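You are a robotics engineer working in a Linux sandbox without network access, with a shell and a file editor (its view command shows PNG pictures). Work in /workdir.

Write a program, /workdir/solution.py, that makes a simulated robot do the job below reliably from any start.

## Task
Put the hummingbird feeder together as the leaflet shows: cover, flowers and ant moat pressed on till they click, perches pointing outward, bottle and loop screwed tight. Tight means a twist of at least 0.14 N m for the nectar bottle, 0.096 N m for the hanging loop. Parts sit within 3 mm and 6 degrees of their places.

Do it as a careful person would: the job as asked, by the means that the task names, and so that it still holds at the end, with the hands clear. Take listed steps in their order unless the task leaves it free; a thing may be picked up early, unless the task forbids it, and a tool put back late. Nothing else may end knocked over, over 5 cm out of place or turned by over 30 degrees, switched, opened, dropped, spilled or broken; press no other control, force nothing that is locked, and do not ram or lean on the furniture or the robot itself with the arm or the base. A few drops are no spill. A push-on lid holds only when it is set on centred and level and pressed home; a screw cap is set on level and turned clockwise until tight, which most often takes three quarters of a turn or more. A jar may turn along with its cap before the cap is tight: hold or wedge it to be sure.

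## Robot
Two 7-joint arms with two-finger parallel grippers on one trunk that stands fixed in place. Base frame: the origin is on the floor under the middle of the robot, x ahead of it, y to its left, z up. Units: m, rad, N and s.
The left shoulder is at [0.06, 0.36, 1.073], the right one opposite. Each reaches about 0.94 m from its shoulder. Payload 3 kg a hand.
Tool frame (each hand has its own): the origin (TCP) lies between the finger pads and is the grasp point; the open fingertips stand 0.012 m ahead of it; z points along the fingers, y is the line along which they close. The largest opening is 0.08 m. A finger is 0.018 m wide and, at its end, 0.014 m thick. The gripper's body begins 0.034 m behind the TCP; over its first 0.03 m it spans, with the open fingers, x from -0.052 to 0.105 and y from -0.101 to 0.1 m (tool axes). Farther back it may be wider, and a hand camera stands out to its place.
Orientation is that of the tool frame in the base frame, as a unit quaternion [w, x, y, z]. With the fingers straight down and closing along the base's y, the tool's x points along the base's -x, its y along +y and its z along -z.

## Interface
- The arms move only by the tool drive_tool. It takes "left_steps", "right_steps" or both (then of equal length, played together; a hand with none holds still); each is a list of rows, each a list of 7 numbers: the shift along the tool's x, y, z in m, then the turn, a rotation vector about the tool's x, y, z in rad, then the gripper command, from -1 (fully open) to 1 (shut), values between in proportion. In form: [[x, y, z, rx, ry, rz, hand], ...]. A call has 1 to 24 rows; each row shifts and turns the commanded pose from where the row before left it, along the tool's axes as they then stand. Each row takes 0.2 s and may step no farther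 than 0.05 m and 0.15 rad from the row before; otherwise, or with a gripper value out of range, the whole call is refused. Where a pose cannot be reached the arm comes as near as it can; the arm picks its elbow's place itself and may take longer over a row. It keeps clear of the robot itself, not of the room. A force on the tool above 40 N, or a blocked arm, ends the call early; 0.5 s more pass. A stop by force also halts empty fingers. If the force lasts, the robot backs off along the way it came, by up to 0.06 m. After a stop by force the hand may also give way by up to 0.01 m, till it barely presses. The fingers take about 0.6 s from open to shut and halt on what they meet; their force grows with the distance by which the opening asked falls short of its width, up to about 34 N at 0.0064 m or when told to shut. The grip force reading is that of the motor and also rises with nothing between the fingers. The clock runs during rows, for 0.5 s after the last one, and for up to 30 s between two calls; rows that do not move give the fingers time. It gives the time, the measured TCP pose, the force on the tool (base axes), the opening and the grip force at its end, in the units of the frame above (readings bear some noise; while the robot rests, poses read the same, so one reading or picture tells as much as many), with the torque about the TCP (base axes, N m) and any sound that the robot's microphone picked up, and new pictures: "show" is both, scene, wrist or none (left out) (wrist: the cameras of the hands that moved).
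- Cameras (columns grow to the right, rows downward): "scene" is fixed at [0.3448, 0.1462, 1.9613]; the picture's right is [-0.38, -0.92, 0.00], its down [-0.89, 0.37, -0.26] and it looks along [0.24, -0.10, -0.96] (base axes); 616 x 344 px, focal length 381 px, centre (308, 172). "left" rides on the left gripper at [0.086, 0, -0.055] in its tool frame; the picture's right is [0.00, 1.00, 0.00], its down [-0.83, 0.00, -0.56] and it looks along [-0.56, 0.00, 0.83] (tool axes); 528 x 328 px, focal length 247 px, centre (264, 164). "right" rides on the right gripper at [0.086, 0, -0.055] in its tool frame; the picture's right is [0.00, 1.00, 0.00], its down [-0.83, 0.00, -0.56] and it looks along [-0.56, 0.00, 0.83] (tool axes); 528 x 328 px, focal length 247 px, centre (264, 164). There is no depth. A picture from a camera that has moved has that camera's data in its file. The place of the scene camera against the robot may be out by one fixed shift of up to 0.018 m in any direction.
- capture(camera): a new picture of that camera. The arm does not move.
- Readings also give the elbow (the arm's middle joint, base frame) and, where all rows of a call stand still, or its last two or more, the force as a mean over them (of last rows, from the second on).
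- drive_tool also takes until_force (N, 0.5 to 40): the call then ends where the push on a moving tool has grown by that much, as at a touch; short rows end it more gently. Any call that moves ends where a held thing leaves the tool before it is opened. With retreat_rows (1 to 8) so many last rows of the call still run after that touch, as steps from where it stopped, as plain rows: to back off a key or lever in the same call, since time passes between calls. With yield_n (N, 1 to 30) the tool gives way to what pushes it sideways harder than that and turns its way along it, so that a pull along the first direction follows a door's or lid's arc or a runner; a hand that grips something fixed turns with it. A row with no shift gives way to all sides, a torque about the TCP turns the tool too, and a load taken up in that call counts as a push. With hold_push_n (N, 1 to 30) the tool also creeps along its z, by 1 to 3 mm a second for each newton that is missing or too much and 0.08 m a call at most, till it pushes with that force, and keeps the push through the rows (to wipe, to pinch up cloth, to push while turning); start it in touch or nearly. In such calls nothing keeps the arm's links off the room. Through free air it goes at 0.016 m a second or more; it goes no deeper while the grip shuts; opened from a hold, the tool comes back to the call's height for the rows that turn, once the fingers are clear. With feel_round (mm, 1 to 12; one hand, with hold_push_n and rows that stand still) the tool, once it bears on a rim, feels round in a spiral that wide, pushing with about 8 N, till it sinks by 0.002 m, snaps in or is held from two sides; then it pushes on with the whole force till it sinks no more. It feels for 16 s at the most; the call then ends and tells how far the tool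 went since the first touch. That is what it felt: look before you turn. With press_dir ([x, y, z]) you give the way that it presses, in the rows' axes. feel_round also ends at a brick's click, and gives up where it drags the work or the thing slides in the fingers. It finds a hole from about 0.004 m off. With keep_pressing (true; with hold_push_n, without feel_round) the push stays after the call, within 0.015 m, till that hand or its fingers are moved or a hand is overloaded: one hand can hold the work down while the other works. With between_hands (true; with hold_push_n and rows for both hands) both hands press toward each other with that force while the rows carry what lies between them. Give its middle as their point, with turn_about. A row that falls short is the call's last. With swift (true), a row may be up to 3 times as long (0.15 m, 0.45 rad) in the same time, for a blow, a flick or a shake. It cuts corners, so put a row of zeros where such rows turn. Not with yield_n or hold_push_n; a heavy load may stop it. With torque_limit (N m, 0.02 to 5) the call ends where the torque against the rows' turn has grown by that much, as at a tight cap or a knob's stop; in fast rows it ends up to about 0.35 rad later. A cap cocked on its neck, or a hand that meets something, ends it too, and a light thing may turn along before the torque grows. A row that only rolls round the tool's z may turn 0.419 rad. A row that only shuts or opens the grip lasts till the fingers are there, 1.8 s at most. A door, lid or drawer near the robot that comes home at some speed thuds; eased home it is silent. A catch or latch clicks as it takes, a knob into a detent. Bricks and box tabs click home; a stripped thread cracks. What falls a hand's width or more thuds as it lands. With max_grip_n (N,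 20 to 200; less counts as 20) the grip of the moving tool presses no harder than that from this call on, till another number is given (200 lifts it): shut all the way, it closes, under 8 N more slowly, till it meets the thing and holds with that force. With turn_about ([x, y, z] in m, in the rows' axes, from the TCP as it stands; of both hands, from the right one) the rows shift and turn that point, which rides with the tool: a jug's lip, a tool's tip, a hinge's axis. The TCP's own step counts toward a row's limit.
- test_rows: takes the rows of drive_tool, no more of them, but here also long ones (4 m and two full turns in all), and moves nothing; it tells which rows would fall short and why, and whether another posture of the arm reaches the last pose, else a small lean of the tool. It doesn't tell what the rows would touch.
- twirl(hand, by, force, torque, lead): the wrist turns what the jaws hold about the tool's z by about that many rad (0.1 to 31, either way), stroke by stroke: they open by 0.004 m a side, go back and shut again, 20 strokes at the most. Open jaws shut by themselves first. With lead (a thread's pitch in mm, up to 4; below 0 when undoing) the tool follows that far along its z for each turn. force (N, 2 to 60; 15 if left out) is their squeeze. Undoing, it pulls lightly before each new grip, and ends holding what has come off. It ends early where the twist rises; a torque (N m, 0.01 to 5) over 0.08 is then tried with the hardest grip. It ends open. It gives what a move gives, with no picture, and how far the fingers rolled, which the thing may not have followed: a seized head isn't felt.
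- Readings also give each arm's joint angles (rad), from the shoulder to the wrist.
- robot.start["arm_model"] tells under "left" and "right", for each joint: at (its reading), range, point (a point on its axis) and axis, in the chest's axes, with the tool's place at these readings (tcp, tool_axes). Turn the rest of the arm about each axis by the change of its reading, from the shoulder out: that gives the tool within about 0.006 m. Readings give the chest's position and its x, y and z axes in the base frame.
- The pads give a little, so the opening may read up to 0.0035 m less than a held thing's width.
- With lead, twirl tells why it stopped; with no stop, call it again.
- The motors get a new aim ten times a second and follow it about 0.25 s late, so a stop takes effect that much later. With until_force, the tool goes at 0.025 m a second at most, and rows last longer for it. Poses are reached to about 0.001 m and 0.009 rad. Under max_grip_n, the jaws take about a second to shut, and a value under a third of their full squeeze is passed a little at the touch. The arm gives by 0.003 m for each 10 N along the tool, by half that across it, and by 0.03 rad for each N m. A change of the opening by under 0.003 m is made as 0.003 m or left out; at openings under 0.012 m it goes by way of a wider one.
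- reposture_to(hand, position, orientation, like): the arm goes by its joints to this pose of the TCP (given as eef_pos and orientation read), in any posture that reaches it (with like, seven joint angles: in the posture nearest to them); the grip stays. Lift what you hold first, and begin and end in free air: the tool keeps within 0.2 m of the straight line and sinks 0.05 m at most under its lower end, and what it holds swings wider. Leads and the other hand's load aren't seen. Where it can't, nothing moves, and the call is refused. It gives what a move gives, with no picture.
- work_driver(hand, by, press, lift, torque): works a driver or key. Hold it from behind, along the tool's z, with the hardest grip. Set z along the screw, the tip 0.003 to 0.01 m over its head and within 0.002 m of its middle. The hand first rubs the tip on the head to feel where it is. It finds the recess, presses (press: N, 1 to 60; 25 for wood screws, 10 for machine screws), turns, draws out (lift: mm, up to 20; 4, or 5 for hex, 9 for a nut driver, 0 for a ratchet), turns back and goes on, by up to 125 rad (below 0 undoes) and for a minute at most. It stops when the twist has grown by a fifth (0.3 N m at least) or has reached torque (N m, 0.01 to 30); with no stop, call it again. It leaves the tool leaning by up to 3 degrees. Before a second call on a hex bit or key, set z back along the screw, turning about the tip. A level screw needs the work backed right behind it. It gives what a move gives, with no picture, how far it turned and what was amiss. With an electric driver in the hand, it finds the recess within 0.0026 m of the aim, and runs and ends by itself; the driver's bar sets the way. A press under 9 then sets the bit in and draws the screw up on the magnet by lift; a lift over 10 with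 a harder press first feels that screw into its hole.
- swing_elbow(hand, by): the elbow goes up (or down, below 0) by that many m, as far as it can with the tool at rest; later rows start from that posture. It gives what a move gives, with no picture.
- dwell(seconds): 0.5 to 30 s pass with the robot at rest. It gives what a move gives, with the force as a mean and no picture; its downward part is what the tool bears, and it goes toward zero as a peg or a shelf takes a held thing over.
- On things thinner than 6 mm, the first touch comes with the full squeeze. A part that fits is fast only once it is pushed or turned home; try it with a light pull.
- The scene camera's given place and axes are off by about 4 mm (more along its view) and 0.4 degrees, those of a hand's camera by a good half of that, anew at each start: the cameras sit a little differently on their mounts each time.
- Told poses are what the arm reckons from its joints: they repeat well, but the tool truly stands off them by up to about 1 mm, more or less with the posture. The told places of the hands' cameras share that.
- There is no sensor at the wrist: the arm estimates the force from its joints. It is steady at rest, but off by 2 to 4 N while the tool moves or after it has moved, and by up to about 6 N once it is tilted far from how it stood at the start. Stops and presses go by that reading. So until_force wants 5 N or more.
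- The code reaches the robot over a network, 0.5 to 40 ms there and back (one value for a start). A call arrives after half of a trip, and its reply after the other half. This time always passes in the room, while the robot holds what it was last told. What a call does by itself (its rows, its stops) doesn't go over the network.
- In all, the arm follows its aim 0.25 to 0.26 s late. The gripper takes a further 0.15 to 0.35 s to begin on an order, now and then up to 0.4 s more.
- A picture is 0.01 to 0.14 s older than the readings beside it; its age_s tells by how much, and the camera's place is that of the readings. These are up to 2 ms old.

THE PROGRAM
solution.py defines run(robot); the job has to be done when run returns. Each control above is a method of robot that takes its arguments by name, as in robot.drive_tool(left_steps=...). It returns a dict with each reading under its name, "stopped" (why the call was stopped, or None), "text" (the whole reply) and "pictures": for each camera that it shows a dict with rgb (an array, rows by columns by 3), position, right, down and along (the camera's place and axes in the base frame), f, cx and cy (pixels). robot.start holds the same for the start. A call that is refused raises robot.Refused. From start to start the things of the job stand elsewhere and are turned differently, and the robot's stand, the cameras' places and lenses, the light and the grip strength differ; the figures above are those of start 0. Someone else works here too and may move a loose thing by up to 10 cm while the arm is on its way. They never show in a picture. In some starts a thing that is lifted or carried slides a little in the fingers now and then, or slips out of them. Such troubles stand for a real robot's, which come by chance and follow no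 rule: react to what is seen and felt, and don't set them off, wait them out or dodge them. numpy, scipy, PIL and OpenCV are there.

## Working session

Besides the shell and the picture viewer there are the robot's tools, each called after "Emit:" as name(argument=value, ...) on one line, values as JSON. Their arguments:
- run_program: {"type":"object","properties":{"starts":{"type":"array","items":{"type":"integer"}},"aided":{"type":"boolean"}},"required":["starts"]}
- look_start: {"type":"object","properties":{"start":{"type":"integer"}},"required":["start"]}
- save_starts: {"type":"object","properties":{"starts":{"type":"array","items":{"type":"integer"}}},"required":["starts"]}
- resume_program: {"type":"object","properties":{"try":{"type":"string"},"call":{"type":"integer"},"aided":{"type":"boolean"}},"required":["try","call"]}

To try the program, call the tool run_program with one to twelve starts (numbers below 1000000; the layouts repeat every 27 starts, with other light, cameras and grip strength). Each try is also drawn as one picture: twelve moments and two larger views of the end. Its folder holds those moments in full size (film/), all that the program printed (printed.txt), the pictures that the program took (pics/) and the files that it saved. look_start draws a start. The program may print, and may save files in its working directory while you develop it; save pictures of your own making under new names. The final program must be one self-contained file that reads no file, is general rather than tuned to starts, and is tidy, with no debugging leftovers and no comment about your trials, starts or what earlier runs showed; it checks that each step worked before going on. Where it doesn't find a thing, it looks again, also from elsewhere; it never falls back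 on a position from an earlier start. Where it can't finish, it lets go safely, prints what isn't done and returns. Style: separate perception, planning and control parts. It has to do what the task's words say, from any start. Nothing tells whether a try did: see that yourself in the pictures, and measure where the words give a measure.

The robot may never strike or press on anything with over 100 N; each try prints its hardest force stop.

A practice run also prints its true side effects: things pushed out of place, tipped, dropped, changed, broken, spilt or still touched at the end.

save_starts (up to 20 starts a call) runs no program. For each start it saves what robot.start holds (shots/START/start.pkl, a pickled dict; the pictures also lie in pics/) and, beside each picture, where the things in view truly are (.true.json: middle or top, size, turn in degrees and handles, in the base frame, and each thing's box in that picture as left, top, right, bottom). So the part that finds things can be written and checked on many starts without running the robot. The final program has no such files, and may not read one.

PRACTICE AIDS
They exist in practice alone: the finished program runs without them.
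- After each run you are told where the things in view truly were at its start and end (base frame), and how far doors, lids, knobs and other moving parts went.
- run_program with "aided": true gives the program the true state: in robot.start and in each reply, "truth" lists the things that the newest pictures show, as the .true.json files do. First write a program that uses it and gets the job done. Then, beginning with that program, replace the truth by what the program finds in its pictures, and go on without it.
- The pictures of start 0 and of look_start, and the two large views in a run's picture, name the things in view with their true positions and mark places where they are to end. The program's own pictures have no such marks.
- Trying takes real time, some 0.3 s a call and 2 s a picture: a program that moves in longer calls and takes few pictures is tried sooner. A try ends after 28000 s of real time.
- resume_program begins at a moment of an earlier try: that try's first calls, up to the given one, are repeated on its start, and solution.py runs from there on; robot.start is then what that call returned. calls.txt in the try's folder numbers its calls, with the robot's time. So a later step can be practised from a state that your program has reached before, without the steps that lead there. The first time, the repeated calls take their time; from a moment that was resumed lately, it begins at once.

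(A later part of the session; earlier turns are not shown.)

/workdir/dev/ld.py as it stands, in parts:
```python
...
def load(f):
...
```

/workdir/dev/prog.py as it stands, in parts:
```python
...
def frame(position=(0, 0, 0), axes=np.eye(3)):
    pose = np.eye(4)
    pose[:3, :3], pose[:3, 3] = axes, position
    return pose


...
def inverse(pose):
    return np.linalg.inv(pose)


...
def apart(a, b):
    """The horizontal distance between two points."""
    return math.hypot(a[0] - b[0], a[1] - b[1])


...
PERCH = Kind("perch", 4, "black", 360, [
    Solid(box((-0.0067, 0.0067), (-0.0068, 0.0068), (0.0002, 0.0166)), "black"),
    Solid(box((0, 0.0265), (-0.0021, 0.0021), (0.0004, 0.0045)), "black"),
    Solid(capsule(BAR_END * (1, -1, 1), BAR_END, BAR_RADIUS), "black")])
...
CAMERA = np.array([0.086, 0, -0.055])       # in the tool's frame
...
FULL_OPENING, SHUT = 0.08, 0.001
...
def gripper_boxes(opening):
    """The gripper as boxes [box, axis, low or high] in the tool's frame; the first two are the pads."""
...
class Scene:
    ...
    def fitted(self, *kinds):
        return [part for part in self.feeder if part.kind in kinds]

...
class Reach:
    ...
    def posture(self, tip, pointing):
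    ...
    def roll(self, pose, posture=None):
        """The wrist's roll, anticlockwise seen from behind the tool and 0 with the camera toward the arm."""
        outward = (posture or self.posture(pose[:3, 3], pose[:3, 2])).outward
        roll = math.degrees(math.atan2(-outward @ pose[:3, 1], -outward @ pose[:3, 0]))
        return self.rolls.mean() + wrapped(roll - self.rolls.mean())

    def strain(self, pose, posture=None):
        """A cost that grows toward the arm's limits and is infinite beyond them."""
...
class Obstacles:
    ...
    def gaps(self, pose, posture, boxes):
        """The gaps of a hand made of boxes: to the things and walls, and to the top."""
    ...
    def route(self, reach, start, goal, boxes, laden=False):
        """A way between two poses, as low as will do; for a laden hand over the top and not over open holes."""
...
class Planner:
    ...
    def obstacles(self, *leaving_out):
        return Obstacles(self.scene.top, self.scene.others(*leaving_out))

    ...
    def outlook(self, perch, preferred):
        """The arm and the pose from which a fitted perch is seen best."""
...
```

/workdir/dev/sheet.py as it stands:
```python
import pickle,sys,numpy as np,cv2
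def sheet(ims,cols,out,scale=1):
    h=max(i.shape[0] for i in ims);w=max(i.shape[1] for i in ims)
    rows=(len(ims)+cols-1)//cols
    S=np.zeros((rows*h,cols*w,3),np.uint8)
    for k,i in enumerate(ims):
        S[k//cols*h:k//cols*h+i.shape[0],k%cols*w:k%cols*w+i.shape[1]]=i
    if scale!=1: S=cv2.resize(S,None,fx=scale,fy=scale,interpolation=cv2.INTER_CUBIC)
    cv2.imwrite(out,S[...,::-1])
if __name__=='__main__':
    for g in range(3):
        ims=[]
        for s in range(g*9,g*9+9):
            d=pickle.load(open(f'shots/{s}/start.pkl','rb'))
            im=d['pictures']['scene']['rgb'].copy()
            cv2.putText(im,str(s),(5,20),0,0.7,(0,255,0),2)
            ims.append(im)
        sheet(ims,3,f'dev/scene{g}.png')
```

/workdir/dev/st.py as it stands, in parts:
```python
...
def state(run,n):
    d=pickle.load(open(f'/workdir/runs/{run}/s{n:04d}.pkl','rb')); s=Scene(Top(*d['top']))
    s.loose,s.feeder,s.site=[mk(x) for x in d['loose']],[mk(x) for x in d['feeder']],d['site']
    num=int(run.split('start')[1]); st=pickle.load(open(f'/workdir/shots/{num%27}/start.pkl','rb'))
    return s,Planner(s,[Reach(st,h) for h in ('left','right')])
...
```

```bash
cd /workdir/dev && sed -n 330,660p src/30_planning.py
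```

```text
    return sorted(found, key=lambda grasp: grasp.cost)


@cache
def nudges(side):
    """The ways to hold a fingertip against one end of a fitted perch's bar, as grasps of no width; the cheapest first."""
    found, end = [], BAR_END * (1, side, 1)
    shifts = np.arange(0.03, 0, -0.0002)[:, None] * side * Y
    rest = PERCH.cloud[side * PERCH.cloud[:, 1] < 0.012]
    for opening, facing, pitch, roll in itertools.product(
            (SHUT, 0.04, FULL_OPENING), range(0, 360, 15), PITCHES, (0, 12, -12, 25, -25)):
        pose, boxes = tool_pose((0, 0, 0), facing, pitch, roll), gripper_boxes(opening)
        for pads in [boxes[:2]] if opening == SHUT else [boxes[:1], boxes[1:2]]:
            points = moved(pose, np.vstack([box(*np.linspace(*pad.T, 10).T) for pad in pads]))
            level = points[:, 2].min() + 0.0052        # of the bar, with the fingertip just clear of the top
            tool = shifted(pose, end - points[np.abs(points[:, 2] - level) < 0.0015].mean(axis=0) * (X + Y) - level * Z)
            gaps = box_distances(moved(inverse(tool), end - shifts), pads).min(axis=0)
            k = (gaps < BAR_RADIUS).argmax()
            squareness, tool = (gaps[k - 1] - gaps[k]) / 0.0002, shifted(tool, shifts[k])
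            if squareness > 0.7 and box_distances(moved(inverse(tool), rest), boxes).min() > 0.003:
                found.append(Grasp(tool, opening, 0, 4 * (1 - squareness) + 0.02 * abs(pitch) + 0.03 * abs(roll), False))
    return sorted(found, key=lambda grasp: grasp.cost)


# The grip from above for screwing: the height of the TCP over the part's origin, the opening and the width.
TopGrip = namedtuple("TopGrip", "height opening width")
TOP_GRIPS = {BOTTLE: TopGrip(0.090, 0.075, 0.0546), LOOP: TopGrip(RING_HEIGHT + 0.003, 0.045, 0.006)}


# ---------------------------------------------------------------- what to move where

Move = namedtuple("Move", "cost part reach grasp goal seated")


class Planner:
    STANDOFF = 0.075        # back along the tool, where a part is looked at before it is picked
    HOVER = 0.055           # over a place, where it is looked at before a part is put there
    NUDGE_GAP = 0.004       # between a fingertip and the bar of a perch before it is pushed
    SITE_RADIUS = 0.112     # that the feeder needs, with its perches
    SITE_REACH = 0.745      # from a shoulder, within which the arm can do every step

    def __init__(self, scene, reaches):
        self.scene, self.reaches = scene, reaches

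    def obstacles(self, *leaving_out):
        return Obstacles(self.scene.top, self.scene.others(*leaving_out))

    def serving(self, site):
        return [reach for reach in self.reaches if apart(site, reach.shoulder) < self.SITE_REACH
                and reach.sign * site[1] > TAB_RADIUS + 0.01 - Reach.CROSSING]

    def crowding(self, site, margin):
        return [part for part in self.scene.loose if part.kind is not BASE and np.linalg.norm(
            (part.cloud[::5] - site)[:, :2], axis=1).min() < self.SITE_RADIUS + margin]

    def choose_site(self):
        """The place for the feeder that asks for the fewest parts to be moved aside or passed between the arms."""
        top = self.scene.top

        def cost(site):
            reaches, crowding = self.serving(site), self.crowding(site, 0.01)
            passed = [part for part in self.scene.loose if part not in crowding and not any(
                apart(part.middle, reach.shoulder) < 0.85 and reach.sign * part.middle[1] > -Reach.CROSSING
                for reach in reaches)]
            return (len(crowding) + len(passed) + 20 * max(0.135 - top.leaflet_gap(site), 0)
                    + 20 * max(0.11 - top.inset(site), 0)
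                    + sum(15 * max(apart(site, reach.shoulder) - 0.69, 0) for reach in reaches) / len(reaches))

        sites = top.grid(0.01)
        sites = sites[(top.inset(sites) > 0.086) & (top.leaflet_gap(sites) > self.SITE_RADIUS)]
        tried = []
        for site in sorted((site for site in sites if self.serving(site)), key=cost):
            if len(tried) < 12 and all(apart(site, other) > 0.035 for other in tried):
                tried.append(site)
                if self.works_out(site):
                    return site
        if not tried:
            raise Trouble("there is no room for the feeder within reach")
        return tried[0]

    def works_out(self, site):
        """Plays the whole job through in thought."""
        scene = Scene(self.scene.top)
        scene.site, scene.loose = site, [Part(part.kind, part.pose) for part in self.scene.loose]
        planner, spare_moves = Planner(scene, self.reaches), 14
        try:
            for kind in KINDS:
                while scene.lying(kind) and spare_moves:
                    move = planner.next_move(kind)
                    if move.seated:
                        move.part.pose = move.goal
                        scene.count_in(move.part)
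                    else:
                        move.part.past.append(move.part.pose)
                        move.part.pose = move.part.kind.laid(move.goal, scene.top.height)
                        spare_moves -= 1
        except Trouble:
            return False
        return not scene.loose

    def pick_cost(self, obstacles, reach, pose, grasp):
        tool = pose @ grasp.pose
        poses = [tool, raised(tool, 0.02), *(backed(tool, distance) for distance in (0.015, 0.04, self.STANDOFF))]
        return obstacles.cost(reach, poses, grasp.opening)

    def place_cost(self, obstacles, reach, pose, grasp):
        tool = pose @ grasp.pose
        poses = [tool, raised(tool, self.HOVER), raised(tool, 0.02), backed(tool, 0.02), backed(tool, 0.05)]
        return obstacles.cost(reach, poses, grasp.opening)

    def picks(self, part, obstacles, choice, most):
        """The cheapest ways for each arm to pick a part: cost, arm, grasp."""
        picks = []
        for reach in self.reaches:
            costs = ((grasp.cost + self.pick_cost(obstacles, reach, part.pose, grasp), reach, grasp) for grasp in choice)
            picks += itertools.islice((pick for pick in costs if pick[0] < math.inf), most)
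        return sorted(picks, key=lambda pick: pick[0])

    def best_move(self, part, obstacles, picks, goals, seated):
        best = Move(math.inf, part, None, None, None, seated)
        for cost, reach, grasp in picks:
            for goal in goals if cost + 0.15 < best.cost else ():
                total = cost + self.place_cost(obstacles, reach, goal, grasp)
                if total < best.cost:
                    best = Move(total, part, reach, grasp, goal, seated)
        return best

    def seating(self, part):
        """The best way to take a part straight to a seat."""
        obstacles = self.obstacles(part)
        picks = self.picks(part, obstacles, [grasp for grasp in grasps(part.kind) if grasp.fits], 14)
        return self.best_move(part, obstacles, picks, self.scene.free_seats(part.kind), True)

    def free_spots(self, part, spare=0):
        """Places where a part can lie with some room to spare, the roomiest and handiest first."""
        scene, top, radius = self.scene, self.scene.top, part.kind.radius + spare
        spots = top.grid(0.015)
        rooms = [top.inset(spots) + 0.2 * radius, top.leaflet_gap(spots) - 0.012,
                 np.linalg.norm(spots - scene.site, axis=1) - self.SITE_RADIUS - 0.005]
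        rooms += [KDTree(other.cloud[:, :2]).query(spots[:, :2])[0]
                  for other in scene.loose if other is not part]
        room = np.min(rooms, axis=0) - radius
        far = np.min([np.linalg.norm((spots - reach.shoulder)[:, :2], axis=1)
                      for reach in self.serving(scene.site) or self.reaches], axis=0)
        costs = 40 * np.maximum(0.04 - room, 0) + 8 * np.maximum(far - 0.7, 0) + np.linalg.norm(spots - part.middle, axis=1)
        return [spots[k] for k in np.argsort(costs) if room[k] > 0.01]

    def takers(self, part):
        """The arms and easy grasps that can bring a part to a free seat."""
        obstacles, goals = self.obstacles(part), self.scene.free_seats(part.kind)
        easy = [grasp for grasp in grasps(part.kind) if grasp.fits and grasp.cost < 0.7]
        return list(itertools.islice(((reach, grasp) for grasp in easy for reach in self.reaches if any(
            self.place_cost(obstacles, reach, goal, grasp) < math.inf for goal in goals)), 24))

    def relocation(self, part, keep_out=()):
        """The best way to lay a part anew, outside some circles, where it is easy to take to its seat."""
        obstacles, kind = self.obstacles(part), part.kind
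        future = Planner(self.scene.foreseen(kind), self.reaches)
        picks = self.picks(part, obstacles, grasps(kind), 6)
        takers, future_obstacles = future.takers(part) if picks else [], future.obstacles(part)
        best, tried = Move(math.inf, part, None, None, None, False), 0
        for spot in self.free_spots(part) if takers else ():
            if any(apart(spot, centre) < kind.radius + radius for centre, radius in keep_out) or not any(
                    apart(spot, reach.shoulder) < 0.84 and reach.sign * spot[1] > -Reach.CROSSING for _, reach, _ in picks):
                continue
            for angle in range(0, 360, 30):
                goal = frame(spot) @ turn(Z, angle) @ kind.rest
                move = self.best_move(part, obstacles, picks, [goal], False)
                if move.cost + 0.1 < best.cost and not part.has_lain(goal):
                    later = next((cost for reach, grasp in takers
                                  if (cost := self.pick_cost(future_obstacles, reach, goal, grasp)) < 1.5), math.inf)
                    best = min(best, move._replace(cost=move.cost + later), key=lambda move: move.cost)
            tried += 1
            if best.cost < picks[0][0] + 0.3 * tried or tried > 60:
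                break
        return best

    def righting(self, part):
        """The best way to pinch a part and let it go so that it topples to lie as it should, or nearer to that."""
        obstacles, kind, options = self.obstacles(part), part.kind, []
        releases = [tool_pose((0, 0, 0), 0, pitch, roll) for pitch in (*PITCHES, 62) for roll in (0, 12, -12)]
        for grasp in pinches(part):
            poses = np.array(releases) @ inverse(grasp.pose)
            pose = poses[(kind.lean(poses[:, 2, :3]) + [0.2 * angle_between(tool[:3, 2], -Z) for tool in releases]).argmin()]
            lowest = moved(pose, kind.points)[:, 2].min()
            drop = max(lowest - box_bounds(pose @ grasp.pose, gripper_boxes(grasp.opening))[0][:, 2].min() + 0.004, 0)
            options.append((grasp.cost + 0.03 * kind.lean(pose[2, :3]) + 100 * drop, grasp, raised(pose, drop - lowest)))
        outcomes = kind.lean(kind.toppled(np.array([pose[2, :3] for *_, pose in options]).reshape(-1, 3)))
        best, spots = Move(math.inf, part, None, None, None, False), self.free_spots(part, 0.015)
        for k in np.argsort([cost for cost, *_ in options] + 0.05 * outcomes):
            cost, grasp, pose = options[k]
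            if cost + 0.05 * outcomes[k] + 0.7 > best.cost:
                break
            for pick_cost, reach, _ in self.picks(part, obstacles, [grasp._replace(cost=cost + 0.05 * outcomes[k])], 1):
                near = [spot for spot in spots if apart(spot, reach.shoulder) < 0.78 and reach.sign * spot[1] > -0.12]
                goals = [frame(spot - moved(pose, kind.middle) * (X + Y)) @ turned(pose, angle, moved(pose, kind.middle))
                         for spot in near[:24:4] for angle in range(0, 360, 45)]
                best = min(best, self.best_move(part, obstacles, [(pick_cost, reach, grasp)], goals, False),
                           key=lambda move: move.cost)
        return best

    def dragging(self, part):
        """The best way to slide a part under the fingertips to where there is more room about it."""
        obstacles, top = self.obstacles(part), self.scene.top
        standing = KDTree(obstacles.points[obstacles.points[:, 2] > part.cloud[:, 2].min() + 0.004, :2])
        shifts = np.array([[polar(length, angle) for length in np.arange(0, 0.065, 0.01)] for angle in range(0, 360, 15)])
        places = part.middle + shifts
        far = np.min([np.linalg.norm((places - reach.shoulder)[..., :2], axis=2) for reach in self.reaches], axis=0)
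        room = np.minimum(np.minimum(standing.query(places[..., :2])[0], top.inset(places) + 0.02) - part.kind.radius, 0.05)
        gain = room - 0.5 * np.maximum(far - 0.76, 0)
        gain = (gain - gain[0, 0]) * np.logical_and.accumulate(room > room[0, 0] - 0.002, axis=1)
        picks = self.picks(part, obstacles, touches(part), 6) if gain.max() > 0.008 else []
        moves = [self.best_move(part, obstacles, picks, [shifted(part.pose, shifts.reshape(-1, 3)[k])], False)
                 for k in np.argsort(-gain, axis=None)[:12] if gain.flat[k] > 0.008]
        return next((move for move in moves if move.cost < math.inf), Move(math.inf, part, None, None, None, False))

    def shut_in(self, part):
        """Whether a part will be hard to get at once the feeder has grown."""
        obstacles = Obstacles(self.scene.top, self.scene.foreseen(part.kind).feeder)
        return not any(grasp.cost + self.pick_cost(obstacles, reach, part.pose, grasp) < 3
                       for grasp in grasps(part.kind) for reach in self.reaches)

    def laying(self, part):
        return self.righting(part) if part.askew else self.relocation(part)

    def can_pick(self, part):
        return bool(self.picks(part, self.obstacles(part), pinches(part) if part.askew else grasps(part.kind), 1))

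    def clearing(self, part):
        """Moves of the other parts that keep a part from being picked, or from being laid anywhere."""
        others = sorted((other for other in self.scene.loose if other is not part and not other.askew),
                        key=lambda other: apart(other.middle, part.middle))
        for group in [*([other] for other in others), [other for other in others if other.kind.radius < 0.04]]:
            move = Planner(self.scene.without(group), self.reaches).laying(part)
            if move.cost < math.inf:
                circles = [(moved(move.goal, part.kind.middle), part.kind.radius + 0.03), (part.middle, 0.12)]
                needed = circles[:1] if self.can_pick(part) else circles
                yield from (self.relocation(other, circles) for other in group if len(group) == 1 or any(
                    apart(other.middle, centre) < other.kind.radius + radius for centre, radius in needed))

    def freeing(self, parts):
        """Moves that get one of some parts to lie where it is easy to take, from the most direct on."""
        yield from map(self.laying, parts)
        for part in parts:
            yield from self.clearing(part)
            if not self.can_pick(part):
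                yield self.dragging(part)
                yield self.righting(part)

    def moves(self, kind):
        """Moves toward seating a part of this kind, the most fitting first; some may be impossible."""
        scene = self.scene
        hindering = sorted((part for part in scene.loose if part.askew), key=lambda part: -part.middle[2]) or self.crowding(
            scene.site, -0.003 if scene.feeder else 0.004)
        if not hindering:
            if kind in (BASE, BOTTLE):
                yield from self.freeing([part for part in scene.loose if part.kind is not kind and self.shut_in(part)])
            yield min(map(self.seating, scene.lying(kind)), key=lambda move: move.cost)
        yield from self.freeing(hindering or scene.lying(kind))

    def next_move(self, kind):
        for move in self.moves(kind):
            if move.cost < math.inf:
                return move
        raise Trouble(f"no arm can get the {kind.name} to its place")

    def allows(self, move):
        """Whether a planned move is still possible."""
        obstacles = self.obstacles(move.part)
        return (self.pick_cost(obstacles, move.reach, move.part.pose, move.grasp)
                + self.place_cost(obstacles, move.reach, move.goal, move.grasp)) < math.inf

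    def leaves_room(self, part, reach, tool, opening):
        """Whether the hand that holds a part touches nothing at a pose."""
        posture = reach.posture(tool[:3, 3], tool[:3, 2])
        return min(self.obstacles(part).gaps(tool, posture, gripper_boxes(opening))) > -0.003

    def viewpoints(self, reach, part):
        """Poses from which the camera sees a part from several sides, slants and distances."""
        obstacles, poses = self.obstacles(), []
        toward_arm = azimuth(reach.shoulder - part.position)
        for roll, pitch, distance in ((-80, 0, 0.17), (-80, -30, 0.2), (0, 0, 0.26), (0, 25, 0.17), (80, 25, 0.22),
                                      (80, -30, 0.17), (165, 0, 0.17), (165, -25, 0.22)):
            choice = (tool_pose(part.middle, toward_arm - reach.sign * roll + aside, pitch + lean)
                      @ frame(-CAMERA - (distance + further) * CAMERA_AIM) for aside, further, lean in itertools.product(
                          (0, 25, -25), (0, 0.05, 0.1), (0, 12, -12, 24)))
            poses += itertools.islice((pose for pose in choice if obstacles.cost(
                reach, [pose, raised(pose, -0.015)], FULL_OPENING) < 1), 1)
        return poses

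    def outlook(self, perch, preferred):
        """The arm and the pose from which a fitted perch is seen best."""
        ideal = moved(perch.pose, np.array([0.04, 0, 0.16]))
        choices = [(reach, pose) for reach in self.reaches for pose in self.viewpoints(reach, perch)]
        if not choices:
            raise Trouble("no camera gets a view of a perch")
        return min(choices, key=lambda choice: np.linalg.norm(moved(choice[1], CAMERA) - ideal)
                   + 0.05 * (choice[0] is not preferred))

    def nudging(self, perch, way):
        """The best way to bring a fingertip beside a fitted perch's bar, and push it round one way till it is straight."""
        beside, obstacles = Part(PERCH, perch.pose @ frame(-way * self.NUDGE_GAP * Y)), self.obstacles(perch)
        return self.best_move(beside, obstacles, self.picks(beside, obstacles, nudges(-way), 6),
                              [turned(perch.pose, -self.scene.skew(perch))], False)

    def screwing(self, part, preferred):
        """The arm and the tool's first pose for half a turn of a standing part."""
        obstacles, grip, best = self.obstacles(part), TOP_GRIPS[part.kind], (math.inf, None, None)
        facings = azimuth(part.pose[:3, 0]) + np.arange(0, 360, 180 if part.kind is LOOP else 20)
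        for reach, facing in itertools.product(self.reaches, facings):
            tool = tool_pose(part.position + grip.height * Z, facing)
            stroke = [turned(tool, -angle) for angle in range(0, 181, 20)]
            cost = obstacles.cost(reach, stroke + [raised(tool, 0.035)], grip.opening) + (reach is not preferred)
            if cost < best[0] and reach.roll(stroke[-1]) < reach.roll(tool):
                best = cost, reach, tool
        if best[0] == math.inf:
            raise Trouble(f"no arm can turn the {part.kind.name}")
        return best[1:]
```

```bash
cd /workdir/runs/043_start31 && ls | head -50; ls film pics | head -30; sed -n 778,786p calls.txt | cut -c1-1500
```

```text
calls.txt
d0017_stock.pkl
d0029_measure.pkl
d0032_measure.pkl
d0061_stock.pkl
d0069_inspect.pkl
d0071_measure.pkl
d0092_stock.pkl
d0105_inspect.pkl
d0108_measure.pkl
d0124_measure.pkl
d0127_measure.pkl
d0143_feeder.pkl
d0162_feeder.pkl
d0165_measure.pkl
d0174_feeder.pkl
d0174_held.pkl
d0184_feeder.pkl
d0187_measure.pkl
d0197_feeder.pkl
d0197_held.pkl
d0209_feeder.pkl
d0211_measure.pkl
d0220_feeder.pkl
d0220_held.pkl
d0231_feeder.pkl
d0233_measure.pkl
d0249_measure.pkl
d0252_measure.pkl
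d0261_feeder.pkl
d0261_held.pkl
d0273_feeder.pkl
d0277_measure.pkl
d0286_feeder.pkl
d0286_held.pkl
d0297_feeder.pkl
d0301_measure.pkl
d0310_feeder.pkl
d0310_held.pkl
d0321_feeder.pkl
d0323_measure.pkl
d0332_feeder.pkl
d0332_held.pkl
d0342_feeder.pkl
d0344_measure.pkl
d0353_feeder.pkl
d0353_held.pkl
d0363_feeder.pkl
d0365_measure.pkl
d0374_feeder.pkl
film:
00_0s.png
01_54s.png
02_108s.png
03_157s.png
04_248s.png
05_345s.png
06_529s.png
07_732s.png
08_912s.png
09_1071s.png
10_1325s.png
11_1513s.png

pics:
000_left.json
000_left.png
000_right.json
000_right.png
000_scene.json
000_scene.png
002_left.json
002_left.png
004_left.json
004_left.png
007_left.json
007_left.png
009_left.json
009_left.png
013_right.json
778 1264.8 s drive_tool
779 1271.0 s drive_tool
780 1272.5 s drive_tool
781 1272.5 s capture
782 1276.4 s drive_tool
783 1277.9 s drive_tool
784 1278.6 s drive_tool
785 1279.6 s drive_tool
786 1283.5 s drive_tool
```

```bash
cd /workdir/dev && cat src/10_parts.py; cat tail.py | head -90; cat st.py; cat rs.py
```

```text
# ======================================================================================
# The parts of the kit and the gripper
# ======================================================================================

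# A convex piece. Only the outlines of sharp pieces are used to measure a pose.
Solid = namedtuple("Solid", "points colour sharp", defaults=[True])

TAB_RADIUS = 0.0738     # of the square pegs on the base's four tabs
PEG_RADIUS = 0.046      # of the four round pegs on the cover
PEG = lathe([(0.0035, 0.010), (0.0035, 0.017)], 24) + PEG_RADIUS * X
SOCKET = lathe([(0.0245, 0.010), (0.0245, 0.027)])      # of the cover, for the bottle
BAR_END, BAR_RADIUS = np.array([0.0265, 0.0155, 0.0025]), 0.0025     # of a perch
RING_HEIGHT = 0.0252    # of the middle of the loop's ring over the mouth of its nut
RING = [RING_HEIGHT * Z + 0.0115 * np.array([math.cos(a), 0, math.sin(a)]) for a in np.arange(17) * np.pi / 8]


class Kind:
    """A kind of part. Its origin is the middle of its underside as it sits in the feeder."""

    def __init__(self, name, count, colour, symmetry, solids, rest=np.eye(4), spins=(0,), hollow=None):
        self.name, self.count, self.colour, self.solids = name, count, colour, solids
        self.symmetry = symmetry    # the turn after which it looks the same as it lies; 0 if round
        self.rest = rest            # its pose as it lies, from the point of the top under its middle
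        self.spins = spins          # the turns about its own axis in which it lies as well
        self.hollow = hollow        # tells by radius and height where the fingers can reach into it
        self.points = np.vstack([solid.points for solid in solids])
        self.radius = np.linalg.norm(moved(rest, self.points)[:, :2], axis=1).max()

    @cached_property
    def cloud(self):
        """Points a few millimetres apart that fill the part."""
        random = np.random.default_rng(0)
        mixed = [self.points]
        for solid in self.solids:
            a, b = solid.points[random.integers(len(solid.points), size=(2, 3000))]
            mixed.append(a + (b - a) * random.random((3000, 1)))
        mixed = np.vstack(mixed)
        if self.hollow:
            mixed = mixed[~self.hollow(np.hypot(mixed[:, 0], mixed[:, 1]), mixed[:, 2])]
        step = 0.003 if self.radius < 0.035 else 0.007
        return mixed[np.unique(np.round(mixed / step), axis=0, return_index=True)[1]]

    @cached_property
    def middle(self):
        return self.cloud.mean(axis=0)

    @cached_property
    def rests(self):
        return np.array([self.rest @ turn(Z, spin) for spin in self.spins])

    def lean(self, up):
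        """How far the part is from lying as it should, when these directions of its own frame point up."""
        return np.degrees(np.arccos(np.clip(up @ self.rests[:, 2, :3].T, -1, 1).max(axis=-1)))

    def toppled(self, ups):
        """The directions that point up once the part, let go with some others up, has come to rest."""
        hull = self.points[ConvexHull(self.points).vertices] - self.middle
        for _ in range(100):
            lowest = hull[(ups @ hull.T).argmin(axis=1)]
            lever = lowest - ups * (lowest * ups).sum(axis=1, keepdims=True)
            ups = ups + 0.03 * lever / (np.linalg.norm(lever, axis=1, keepdims=True) + 0.0005)
            ups /= np.linalg.norm(ups, axis=1, keepdims=True)
        return ups

    def laid(self, pose, height):
        """The nearest pose in which the part lies as it should on a top at some height."""
        rest = self.rests[(self.rests[:, 2, :3] @ pose[2, :3]).argmax()]
        level = turn(Z, azimuth((pose @ inverse(rest))[:3, 0])) @ self.rest
        return shifted(level, (moved(pose, self.middle) - moved(level, self.middle)) * (X + Y) + height * Z)


BASE = Kind("base", 1, "red", 90, [
    Solid(lathe([(0.062, 0.025), (0.062, 0.0257)], 96), "red"),
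    Solid(lathe([(0.056, 0.001), (0.0612, 0.010), (0.0615, 0.024)]), "red", False),
    *(Solid(tab, "red") for tab in around(box((0.05, 0.0812), (-0.0074, 0.0074), (0, 0.0059)), 4)),
    *(Solid(peg, "red") for peg in around(box((-0.0028, 0.0028), (-0.0028, 0.0028), (0.006, 0.0169))
                                          + TAB_RADIUS * X, 4))],
    hollow=lambda radius, height: (height > 0.002) & (radius < 0.054 + 0.2 * height))
PERCH = Kind("perch", 4, "black", 360, [
    Solid(box((-0.0067, 0.0067), (-0.0068, 0.0068), (0.0002, 0.0166)), "black"),
    Solid(box((0, 0.0265), (-0.0021, 0.0021), (0.0004, 0.0045)), "black"),
    Solid(capsule(BAR_END * (1, -1, 1), BAR_END, BAR_RADIUS), "black")])
COVER = Kind("cover", 1, "red", 0, [
    Solid(lathe([(0.0628, 0.007), (0.0628, 0.008)], 96), "red"),
    Solid(lathe([(0.058, 0.001), (0.061, 0.010)]), "red", False),
    Solid(SOCKET, "red", False),
    *(Solid(peg, "red", False) for peg in around(PEG, 4))])
FLOWER = Kind("flower", 4, "yellow", 72, [
    Solid(lathe([(0.0088, 0.0003), (0.0088, 0.0113)], 32), "yellow"),
    *(Solid(petal, "yellow") for petal in around(lathe([(0.006, 0.0123), (0.006, 0.0141)], 24) + 0.0076 * X, 5))])
BOTTLE = Kind("bottle", 1, "clear", 360, [
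    Solid(lathe([(0.0212, 0), (0.0212, 0.0194)]), "clear"),
    Solid(lathe([(0.0212, 0.0194), (0.028, 0.0306), (0.028, 0.0932), (0.0209, 0.1059)]), "clear"),
    Solid(lathe([(0.0136, 0.1059), (0.0136, 0.1085)]), "red"),
    Solid(lathe([(0.0035, 0.1085), (0.0035, 0.118)], 24), "red")],
    rest=frame((-0.059, 0, 0.0277)) @ turn(Y, 90), spins=range(0, 360, 5))
MOAT = Kind("moat", 1, "green", 0, [
    Solid(lathe([(0.0216, 0), (0.024, 0.0043), (0.0249, 0.011), (0.0258, 0.0234)], 64), "green"),
    Solid(lathe([(0.003, 0.026), (0.003, 0.035)], 16), "metal", False)])
LOOP = Kind("loop", 1, "black", 360, [
    Solid(lathe([(0.0098, 0), (0.0098, 0.0113)], 24), "black"),
    *(Solid(capsule(a, b, 0.0026), "black") for a, b in zip(RING, RING[1:]))],
    rest=frame((-0.018, 0, 0.0133)) @ turn(Y, 106) @ turn(Z, 90), spins=(0, 12, -12, 24, -24, 180, 192, 168, 204, 156))
KINDS = (BASE, PERCH, COVER, FLOWER, BOTTLE, MOAT, LOOP)

# How a part joins the one it sits on. Lead, entry and rest are its heights over its seat when it first meets that
# part, when it has surely found its way, and when it has slid on. From there it is left, or pressed till it
# clicks, or screwed down by a depth in so many turns under a press.
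Joint = namedtuple("Joint", "onto lead entry rest clicks depth turns press", defaults=[0, False, 0, 0, 0])
JOINTS = {PERCH: Joint(BASE, 0.0116, 0.003),
          COVER: Joint(BASE, 0.008, 0.005, 0.002, clicks=True),
          FLOWER: Joint(COVER, 0.0075, 0.0045, 0.0015, clicks=True),
          BOTTLE: Joint(COVER, 0.0092, 0.0046, depth=0.008, turns=2, press=22),
          MOAT: Joint(BOTTLE, 0.0105, 0.006, 0.0013, clicks=True),
          LOOP: Joint(MOAT, 0.007, 0.004, depth=0.003, turns=3, press=16)}


def seats(kind):
    """The poses at which a part may be put on, in the frame of the part it sits on."""
    if kind is PERCH:
        return [turn(Z, angle) @ frame((TAB_RADIUS, 0, 0.006)) for angle in range(0, 360, 90)]
    if kind is COVER:       # a little anticlockwise, as it gives way when the bottle is tightened
        return [frame(0.022 * Z) @ turn(Z, angle + 1.5) for angle in range(0, 360, 90)]
    if kind is FLOWER:
        return [frame(polar(PEG_RADIUS, angle) + 0.0095 * Z) @ turn(Z, petal)
                for angle in range(0, 360, 90) for petal in range(0, 360, 72)]
    height = {BOTTLE: 0.018, MOAT: 0.1075, LOOP: 0.029}[kind]
    return [frame(height * Z) @ turn(Z, angle) for angle in range(0, 360, 15)]


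class Part:
    def __init__(self, kind, pose, doubtful=False):
        self.kind, self.pose = kind, pose
        self.doubtful = doubtful    # whether it may have fallen since it was last seen from close by
        self.askew = False          # whether it lies on the wrong side, or on another part
        self.past = []              # the poses that it has been moved from

    @property
    def position(self):
        return self.pose[:3, 3]

    @property
    def middle(self):
        return moved(self.pose, self.kind.middle)

    @property
    def cloud(self):
        return moved(self.pose, self.kind.cloud)

    @property
    def footing(self):
        """For a part that lies on the top: the level frame under its middle."""
        return self.pose @ inverse(self.kind.rest)

    @property
    def spot(self):
        """For a part that lies on the top: the point under the middle of its bulk."""
        return np.append(self.middle[:2], self.footing[2, 3])

    def has_lain(self, pose):
        """Whether the part lies, or has lain before, about like this."""
        def footing(some):
            return self.kind.laid(some, 0) @ inverse(self.kind.rest)

        return any(apart(footing(old)[:3, 3], footing(pose)[:3, 3]) < 0.02 and abs(wrapped(
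            azimuth(footing(old)[:3, 0]) - azimuth(footing(pose)[:3, 0]), self.kind.symmetry or 1)) < 15
            for old in [self.pose, *self.past])

    def solids(self):
        return [solid._replace(points=moved(self.pose, solid.points)) for solid in self.kind.solids]


CAMERA = np.array([0.086, 0, -0.055])       # in the tool's frame
CAMERA_AIM = np.array([-0.562, 0, 0.827])
FULL_OPENING, SHUT = 0.08, 0.001


def finger_shapes(opening):
    """The fingers' pads and shanks as convex pieces in the tool's frame."""
    pad = box((-0.0095, 0.0095), (-0.0005, 0.0145), (-0.0065, 0.0125))
    shank = np.vstack([box((-0.01, 0.01), (0.007, 0.016), (-0.004,)),
                       box((-0.011, 0.011), (0.011, 0.028), (-0.02, -0.04))])
    return [(piece + opening / 2 * Y) * (1, side, 1) for piece in (pad, shank) for side in (-1, 1)]


def gripper_boxes(opening):
    """The gripper as boxes [box, axis, low or high] in the tool's frame; the first two are the pads."""
    half = opening / 2
    fingers = [((-0.009, 0.009), sorted((side * (half + inner), side * (half + outer))), span)
               for inner, outer, span in ((0, 0.014, (-0.006, 0.012)), (0.008, 0.026, (-0.034, -0.008)))
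               for side in (-1, 1)]
    return np.array(fingers + [
        ((-0.021, 0.021), (-0.101, 0.101), (-0.066, -0.034)),       # body
        ((-0.032, 0.032), (-0.101, 0.101), (-0.107, -0.066)),
        ((-0.052, -0.020), (-0.019, 0.019), (-0.078, -0.042)),      # box on its back
        ((0.073, 0.106), (-0.015, 0.015), (-0.078, -0.044)),        # camera
        ((0.030, 0.080), (-0.005, 0.005), (-0.097, -0.065)),        # camera's stalk
        ((-0.025, 0.025), (-0.090, 0.090), (-0.150, -0.107)),       # wrist
        ((-0.046, 0.046), (-0.046, 0.046), (-0.270, -0.107))])




# ---- development logging
import pickle, time, base64, traceback
LOG = dict(calls=0, job=None, truth=[], n=0, t0=time.time())
RESUME = None
def P(*a):
    line = ' '.join(map(str, ('[%d]' % LOG['calls'], *a)))
    with open('log.txt', 'a') as f: f.write(line + '\n')
    if a[0].startswith(('DONE', 'GAVE', 'not clear')): print(line)
class Spy:
    def __init__(s, robot): s.r = robot; s.start = robot.start; s.Refused = robot.Refused
    def __getattr__(s, name):
        def call(**k):
            r = getattr(s.r, name)(**k); LOG['calls'] += 1
            if name == 'capture':
                LOG['truth'] = r.get('truth', []); LOG['n'] += 1
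            else:
                if name != 'drive_tool': P('   call', name, k.get('hand'), np.round(r[k['hand'] + '_joint angles'], 1))
                extra = [l[:170] for l in r['text'].split('\n') if not l.startswith(('clock', 'left_', 'right_', 'chest', 'left joints', 'right joints')) and 'changed by as much' not in l and not l.startswith('stops so far')]
                if extra and name == 'drive_tool': P('   text', extra)
                for h in ('left', 'right'):
                    if h + '_steps' in k and LOG['job']:
                        arm = LOG['job'].arms[h]; w, *xyz = r[h + '_orientation']; R = Rotation.from_quat([*xyz, w]).as_matrix()
                        e = arm.reach.posture(np.array(r[h + '_eef_pos']), R[:, 2]).elbow - r[h + '_elbow']
                        if np.linalg.norm(e) > 0.12: P('   elbow off', h, e.round(2))
            return r
        return call
def truth_error(part):
    T = [t for t in LOG['truth'] if part.kind.name in t['name']]
    if not T: return ''
    c = moved(part.pose, (part.kind.points.min(0) + part.kind.points.max(0)) / 2)
    t = min(T, key=lambda t: np.linalg.norm(c - t['centre']))
    ref = part.pose[:3, 0] if part.pose[2, 2] > 0.8 else part.footing[:3, 0]
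    yaw = t['yaw'] + {FLOWER: -90, BOTTLE: 180, LOOP: -90 if part.pose[2, 2] < 0.8 else 0}.get(part.kind, 0)
    return 'err %s yaw %.1f tilt %.0f/%d' % (((c - t['centre']) * 1e3).round(1), wrapped(azimuth(ref) - yaw, 90 if part.kind is COVER else part.kind.symmetry or 1), angle_between(part.pose[:3, 2], Z), t['tilt'])
_fit = fit_outlines
def fit_outlines(views, parts, others, pivot, *a, **k):
    f = _fit(views, parts, others, pivot, *a, **k); LOG.setdefault('fits', []).append('%.2f/%d' % (f.support, f.points)); return f
def fits(): return ' '.join(LOG.pop('fits', [])[-3:])
def dump(tag, *objects):
    out = []
    for o in objects:
        if isinstance(o, View): o = ('view', LOG['n'], o.focal, o.centre, o.camera, o.fingers, o.white, cv2.imencode('.png', o.rgb)[1])
        elif isinstance(o, Part): o = ('part', kn(o.kind), o.pose)
        elif isinstance(o, Scene): o = ('scene', (o.top.pose, *o.top.size, o.top.leaflet), [(kn(p.kind), p.pose, p.doubtful, p.askew) for p in o.loose], [(p.kind.name, p.pose) for p in o.feeder], o.site)
        out.append(o)
    pickle.dump((out, LOG['truth']), open('d%04d_%s.pkl' % (LOG['calls'], tag), 'wb'))
def wrap(cls, name, before=None, after=None):
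    f = getattr(cls, name); static = isinstance(cls.__dict__[name], staticmethod)
    def g(*a, **k):
        if before: before(*a, **k)
        try: r = f(*a, **k)
        except Trouble as e: P('  !', name, e, fits()); raise
        if after: after(r, *a, **k)
        return r
    setattr(cls, name, staticmethod(g) if static else g)
def kn(k): return k.name
def state(job):
    s = job.scene
    return dict(top=(s.top.pose, *s.top.size, s.top.leaflet), loose=[(kn(p.kind), p.pose, p.doubtful, p.askew) for p in s.loose], feeder=[(p.kind.name, p.pose) for p in s.feeder], site=s.site,
                arms={h: (a.opening, a.calibrated, a.mount, a.offset) for h, a in job.arms.items()}, active=job.active and job.active.side,
                screwed=job.screwed, tight=[p.kind.name for p in job.tight], calls=LOG['calls'])
wrap(Job, 'advance', lambda job: job.scene and pickle.dump(state(job), open('s%04d.pkl' % LOG['calls'], 'wb')))
wrap(Job, 'carry_out', lambda job, m: P('MOVE', m.reach.side, kn(m.part.kind), 'seat' if m.seated else 'lay', 'cost %.1f' % m.cost, m.part.middle[:2].round(3), '->', m.goal[:2, 3].round(3), 'pitch %.0f' % angle_between((m.part.pose @ m.grasp.pose)[:3, 2], -Z), 't%.0f' % (time.time() - LOG['t0'])))
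wrap(Job, 'calibrate', None, lambda r, job, arm: P(' calib', arm.side, arm.calibrated, (arm.mount[:3, 3] * 1e3).round(1), (rotation_vector(arm.mount[:3, :3]) * 1e3).round(1), 'top %.4f' % (job.scene.top.height - arm.offset[2]), fits()))
wrap(Scene, 'take_stock', lambda s, views: dump('stock', s, *views), lambda r, s, views: P(' stock', 'top %.3f' % s.top.height, ' '.join('%s%s' % (p.kind.name[:3], p.middle[:2].round(2)) for p in s.loose), fits()[:0]))
wrap(Scene, 'measure', lambda s, v, p: dump('measure', s, v, p), lambda r, s, v, p: P(' measure', kn(p.kind), truth_error(p), fits()))
wrap(Scene, 'measure_feeder', lambda s, v, g, held=(): dump('feeder', s, v, g, *held), lambda r, s, v, g, held=(): P(' feeder', g.kind.name, 'turn %.1f' % r, g.position.round(4), truth_error(g), fits()))
wrap(Scene, 'confirm', None, lambda r, s, v, p: P(' confirm', truth_error(p), 'rel %.1f' % wrapped(azimuth(p.pose[:3, 0]) - azimuth(s.feeder[0].pose[:3, 0]), 90), fits()))
wrap(Scene, 'inspect', lambda s, views, p: dump('inspect', s, p, *views), lambda r, s, views, p: P(' inspect', p.kind.name, len(views), 'askew', p.askew, 'fitted', p in s.feeder, p.middle.round(3), 'lean %.0f' % p.kind.lean(p.pose[2, :3]), truth_error(p), fits()))
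wrap(Scene, 'find_strays', None, lambda r, s, views: P(' strays', ' '.join('%s%s' % (p.kind.name[:3], p.middle.round(3)) for p in s.loose if p.doubtful)))
wrap(Job, 'trim', lambda job, p: P('TRIM', p.position.round(3), 'skew %.1f' % job.scene.skew(p)), lambda r, job, p: P(' trimmed', 'skew %.1f' % job.scene.skew(p)))
wrap(Job, 'nudge', None, lambda r, job, p, way, a: P('  nudge', r, '%.1f' % a, job.active and job.active.side, job.active and job.active.opening))
wrap(Job, 'recover', lambda job, t: P('SETBACK', t))
_undone = Job.undone
Job.undone = lambda job: [] if LOG.get('stop') and len(job.scene.feeder) >= LOG['stop'] else _undone(job)
wrap(Arm, 'slide', lambda arm, s, pressing: P('  slide from', arm.pose[:3, 3].round(4), pressing), lambda r, arm, s, pressing: P('  slid to', arm.pose[:3, 3].round(4), arm.reading[arm.side + '_wrist_force']))
def _held0(job, view):
    arm, part, grasp, _ = job.load; LOG['g'] = grasp.pose; part.pose = arm.pose @ inverse(grasp.pose); dump('held', job.scene, view, part, arm.pose)
def _held1(r, job, view):
    c = inverse(job.load.grasp.pose) @ LOG['g']
    P(' held', (c[:3, 3] * 1e3).round(1), np.degrees(rotation_vector(c[:3, :3])).round(1), 'w', job.load.arm.width, truth_error(job.load.part), fits())
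wrap(Job, 'check_load', _held0, _held1)
wrap(Arm, 'grip', None, lambda r, arm, w: r or P('  grip wanted', w, 'got', arm.width))
wrap(Arm, 'press', None, lambda r, arm, h, f: P('  press', f, '%.1f' % (r * 1e3), arm.clicked))
wrap(Arm, 'search', None, lambda r, arm: P('  search', 'z %.4f' % arm.pose[2, 3], arm.clicked))
wrap(Arm, 'screw', None, lambda r, arm, a, p: P('  screw', a, 'z %.4f' % arm.pose[2, 3], 'F', arm.bearing))
def run(robot):
    job = LOG['job'] = Job(Spy(robot))
from ld import *
def state(run,n):
    d=pickle.load(open(f'/workdir/runs/{run}/s{n:04d}.pkl','rb')); s=Scene(Top(*d['top']))
    s.loose,s.feeder,s.site=[mk(x) for x in d['loose']],[mk(x) for x in d['feeder']],d['site']
    num=int(run.split('start')[1]); st=pickle.load(open(f'/workdir/shots/{num%27}/start.pkl','rb'))
    return s,Planner(s,[Reach(st,h) for h in ('left','right')])
def draw(s,extra=(),name='a.png',scale=1300):
    top=s.top; W,H=int((top.size[1]+0.2)*scale),int((top.size[0]+0.2)*scale); im=np.full((H,W,3),255,np.uint8)
    px=lambda p:np.c_[(top.size[1]+0.1-top.local(p)[:,1])*scale,(top.size[0]+0.1-top.local(p)[:,0])*scale].astype(np.int32)
    cv2.polylines(im,[px(moved(top.pose,np.array([[0,0,0],[top.size[0],0,0],[*top.size,0],[0,top.size[1],0]])))],True,(0,0,0))
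    cv2.polylines(im,[px(top.leaflet)],True,(120,120,120))
    col={'red':(220,0,0),'black':(0,0,0),'yellow':(220,180,0),'green':(0,150,0),'clear':(100,160,255),'metal':(90,90,90)}
    for p in s.feeder+s.loose+list(extra):
        for so in p.solids(): cv2.polylines(im,[cv2.convexHull(px(so.points))],True,col[so.colour])
    if s.site is not None: cv2.circle(im,tuple(px(s.site[None])[0].tolist()),int(0.112*scale),(200,200,200))
    cv2.imwrite('/workdir/dev/'+name,im[...,::-1]); return im
"""usage: rs.py RUN STATE key=value... builds solution.py to resume with a changed state"""
import sys,pickle,os
d=pickle.load(open(f'/workdir/runs/{sys.argv[1]}/s{int(sys.argv[2]):04d}.pkl','rb'))
for kv in sys.argv[3:]:
    k,v=kv.split('=',1); d[k]=eval(v)
pickle.dump(d,open('/workdir/dev/resume.pkl','wb')); os.system('cd /workdir/dev; python build.py tail.py resume.pkl'); print('active',d['active'],'feeder',len(d['feeder']))
```

```bash
cd /workdir/runs/043_start31 && ls s07*.pkl; cat pics/781_right.json; ls pics | grep -E '^78'; grep -n '^\[78[1-3]\]' log.txt | cut -c1-900
```

```text
s0714.pkl
s0732.pkl
s0762.pkl
s0765.pkl
s0781.pkl
788_right.json
788_right.png
280:[781]  feeder base turn -0.0 [ 0.7019 -0.0082  0.8859] err [-1.1  0.8  0.7] yaw -2.6 tilt 0/0 0.68/442
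281:[781]  confirm err [-1.3  0.6  1.2] yaw -0.0 tilt 0/0 rel 0.5 0.59/147
282:[781]  trimmed skew 0.5
283:[781] TRIM [0.644 0.038 0.892] skew -1.3
284:[782]    text ['stopped in row 12 (right hand): the force on the tool passed its limit at 109 N (the readings are from after the stop); the commanded pose is now the measured one']
285:[782]   ! trim the right arm was stopped: stopped in row 12 (right hand): the force on the tool passed its limit at 109 N (the readings are from after the stop); the commanded pose is now the measured one 
286:[782]   ! advance the right arm was stopped: stopped in row 12 (right hand): the force on the tool passed its limit at 109 N (the readings are from after the stop); the commanded pose is now the measured one 
287:[782] SETBACK the right arm was stopped: stopped in row 12 (right hand): the force on the tool passed its limit at 109 N (the readings are from after the stop); the commanded pose is now the measured onecat: pics/781_right.json: No such file or directory
```

```bash
cd /workdir/dev && head -30 ld.py; cat > r1.py <<'E'
import sys,glob
from st import *
run,n=sys.argv[1],int(sys.argv[2])
s,pl=state(run,n)
out,truth=pickle.load(open(f'/workdir/runs/{run}/d{n:04d}_feeder.pkl','rb'))
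v=[o for o in out if o[0]=='view'][0]
cam=v[4]
# tool from camera
fing=v[5]
Rc=np.c_[[0,1,0],[-0.827,0,-0.562],[-0.562,0,0.827]]
tool=cam@inverse(frame(CAMERA,Rc))
reach=pl.reaches[1]
print('start',tool[:3,3].round(3),'z',tool[:3,2].round(2),'x',tool[:3,0].round(2),'roll',reach.roll(tool), reach.rolls)
pos=np.array(eval(sys.argv[3]))
perch=min(s.fitted(PERCH),key=lambda p:apart(p.position,pos))
r,goal=pl.outlook(perch,reach)
print(r.side,'goal',goal[:3,3].round(3),'z',goal[:3,2].round(2),'x',goal[:3,0].round(2),'roll',r.roll(goal))
ob=pl.obstacles(); boxes=gripper_boxes(FULL_OPENING)
path=ob.route(r,tool,goal,boxes)
print('feeder',s.feeder[0].position)
for p in [tool]+path:
    po=r.posture(p[:3,3],p[:3,2])
    print(p[:3,3].round(3),'z',p[:3,2].round(2),'x',p[:3,0].round(2),'roll %.0f'%r.roll(p),'gaps',np.round(ob.gaps(p,po,boxes),3),'strain %.1f'%r.strain(p),'bend %.0f twist %.0f str %.3f'%(po.bend,po.twist,po.stretch))
E
OMP_NUM_THREADS=1 python r1.py 043_start31 781 '[0.644,0.038]'; OMP_NUM_THREADS=1 python r1.py 043_start33 635 '[0.564,-0.15]'
```

```text
import sys,glob,pickle,time; sys.path.insert(0,'/workdir/dev')
from prog import *
from sheet import sheet
K={k.name+'#'*i:k for k in KINDS for i in range(6)}
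def mk(o):
    p=Part(K[o[0]],o[1])
    if len(o)>2: p.doubtful,p.askew=o[2:4]
    return p
def load(f):
    objs,truth=pickle.load(open(f,'rb')); out=[]; scene=None
    for o in objs:
        if isinstance(o,tuple) and o[0]=='scene':
            scene=Scene(Top(*o[1])); scene.loose=[mk(x) for x in o[2]]; scene.feeder=[mk(x) for x in o[3]]; scene.site=o[4]; o=scene
        elif isinstance(o,tuple) and o[0]=='view':
            v=View(cv2.imdecode(o[7],1),o[2],o[3]+0.5,o[4],o[5]); v.white=o[6]; o=v
        elif isinstance(o,tuple) and o[0]=='part':
            o=next(p for p in scene.loose+scene.feeder if p.kind is K[o[1]] and np.allclose(p.pose,o[2]))
        out.append(o)
    return out,truth
def overlay(v,parts,scale=2):
    im=cv2.resize(v.rgb,None,fx=scale,fy=scale,interpolation=cv2.INTER_CUBIC); im=(255*(im/255.)**0.75).astype(np.uint8)
    for p in parts:
        solids=p.solids()
        for col in {s.colour for s in solids if s.sharp}:
            try: _,px,_=outline(v,[s for s in solids if s.colour==col])
            except Exception: continue
            for q in (px*scale+(scale-1)/2).round().astype(int)[::2]:
                if 0<=q[0]<im.shape[1] and 0<=q[1]<im.shape[0]: im[q[1],q[0]]=(0,255,255)
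    return im
if __name__=='__main__':
start [ 0.662 -0.093  0.98 ] z [-0.24  0.32 -0.92] x [-0.54  0.74  0.4 ] roll -61.31033332101582 [-106.9998963   197.00010676]
right goal [0.63  0.052 0.983] z [ 0.  0. -1.] x [-0.7   0.72  0.  ] roll -81.59943806483743
feeder [ 0.70189198 -0.00816906  0.88587942]
[ 0.662 -0.093  0.98 ] z [-0.24  0.32 -0.92] x [-0.54  0.74  0.4 ] roll -61 gaps [0.01  0.078] strain 0.0 bend 69 twist 24 str 0.607
[ 0.662 -0.093  1.021] z [-0.24  0.32 -0.92] x [-0.54  0.74  0.4 ] roll -63 gaps [0.013 0.12 ] strain 0.0 bend 74 twist 23 str 0.615
[ 0.662 -0.093  1.062] z [-0.24  0.32 -0.92] x [-0.54  0.74  0.4 ] roll -65 gaps [0.016 0.161] strain 0.0 bend 78 twist 23 str 0.626
[ 0.662 -0.093  1.103] z [-0.24  0.32 -0.92] x [-0.54  0.74  0.4 ] roll -67 gaps [0.03  0.202] strain 0.0 bend 83 twist 22 str 0.640
[ 0.662 -0.093  1.103] z [-0.24  0.32 -0.92] x [-0.54  0.74  0.4 ] roll -67 gaps [0.03  0.202] strain 0.0 bend 83 twist 22 str 0.640
[ 0.658 -0.057  1.103] z [-0.19  0.23 -0.95] x [-0.59  0.75  0.3 ] roll -71 gaps [0.008 0.202] strain 0.0 bend 81 twist 17 str 0.644
[ 0.651 -0.021  1.103] z [-0.14  0.15 -0.98] x [-0.63  0.75  0.2 ] roll -74 gaps [0.007 0.203] strain 0.0 bend 80 twist 11 str 0.649
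[0.641 0.015 1.103] z [-0.07  0.07 -0.99] x [-0.67  0.74  0.1 ] roll -78 gaps [0.03  0.204] strain 0.0 bend 78 twist 6 str 0.654
[0.63  0.052 1.103] z [ 0.  0. -1.] x [-0.7   0.72  0.  ] roll -82 gaps [0.03  0.205] strain 0.0 bend 78 twist 0 str 0.659
[0.63  0.052 1.103] z [ 0.  0. -1.] x [-0.7   0.72  0.  ] roll -82 gaps [0.03  0.205] strain 0.0 bend 78 twist 0 str 0.659
[0.63  0.052 1.063] z [ 0.  0. -1.] x [-0.7   0.72  0.  ] roll -82 gaps [0.03  0.165] strain 0.0 bend 72 twist 0 str 0.646
[0.63  0.052 1.023] z [ 0.  0. -1.] x [-0.7   0.72  0.  ] roll -82 gaps [0.018 0.125] strain 0.0 bend 67 twist 0 str 0.635
[0.63  0.052 0.983] z [ 0.  0. -1.] x [-0.7   0.72  0.  ] roll -82 gaps [0.011 0.085] strain 0.0 bend 62 twist 0 str 0.626
start [ 0.55  -0.035  0.98 ] z [-0. -0. -1.] x [-0.67  0.74  0.  ] roll -81.53122825118798 [-106.9998963   197.00010676]
right goal [ 0.571 -0.179  0.978] z [-0.22  0.34 -0.91] x [-0.49  0.77  0.41] roll -55.48417039966273
feeder [ 0.61505426 -0.09663923  0.8840489 ]
[ 0.55  -0.035  0.98 ] z [-0. -0. -1.] x [-0.67  0.74  0.  ] roll -82 gaps [0.008 0.083] strain 0.0 bend 51 twist 0 str 0.513
[ 0.55  -0.035  1.02 ] z [-0. -0. -1.] x [-0.67  0.74  0.  ] roll -82 gaps [0.015 0.123] strain 0.0 bend 57 twist 0 str 0.524
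[ 0.55  -0.035  1.06 ] z [-0. -0. -1.] x [-0.67  0.74  0.  ] roll -82 gaps [0.029 0.163] strain 0.0 bend 62 twist 0 str 0.537
[ 0.55  -0.035  1.1  ] z [-0. -0. -1.] x [-0.67  0.74  0.  ] roll -82 gaps [0.03  0.203] strain 0.0 bend 67 twist 0 str 0.552
[ 0.55  -0.035  1.1  ] z [-0. -0. -1.] x [-0.67  0.74  0.  ] roll -82 gaps [0.03  0.203] strain 0.0 bend 67 twist 0 str 0.552
[ 0.559 -0.071  1.1  ] z [-0.07  0.08 -0.99] x [-0.63  0.77  0.1 ] roll -77 gaps [0.03  0.202] strain 0.0 bend 69 twist 6 str 0.547
[ 0.565 -0.107  1.1  ] z [-0.13  0.16 -0.98] x [-0.59  0.78  0.21] roll -72 gaps [0.005 0.201] strain 0.0 bend 71 twist 12 str 0.543
[ 0.569 -0.143  1.1  ] z [-0.18  0.25 -0.95] x [-0.54  0.78  0.31] roll -67 gaps [0.006 0.2  ] strain 0.0 bend 73 twist 18 str 0.538
[ 0.571 -0.179  1.1  ] z [-0.22  0.34 -0.91] x [-0.49  0.77  0.41] roll -62 gaps [0.03 0.2 ] strain 0.0 bend 76 twist 23 str 0.534
[ 0.571 -0.179  1.1  ] z [-0.22  0.34 -0.91] x [-0.49  0.77  0.41] roll -62 gaps [0.03 0.2 ] strain 0.0 bend 76 twist 23 str 0.534
[ 0.571 -0.179  1.059] z [-0.22  0.34 -0.91] x [-0.49  0.77  0.41] roll -60 gaps [0.016 0.16 ] strain 0.0 bend 71 twist 24 str 0.519
[ 0.571 -0.179  1.018] z [-0.22  0.34 -0.91] x [-0.49  0.77  0.41] roll -58 gaps [0.014 0.119] strain 0.0 bend 66 twist 25 str 0.506
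[ 0.571 -0.179  0.978] z [-0.22  0.34 -0.91] x [-0.49  0.77  0.41] roll -55 gaps [0.011 0.079] strain 0.0 bend 61 twist 26 str 0.496
```

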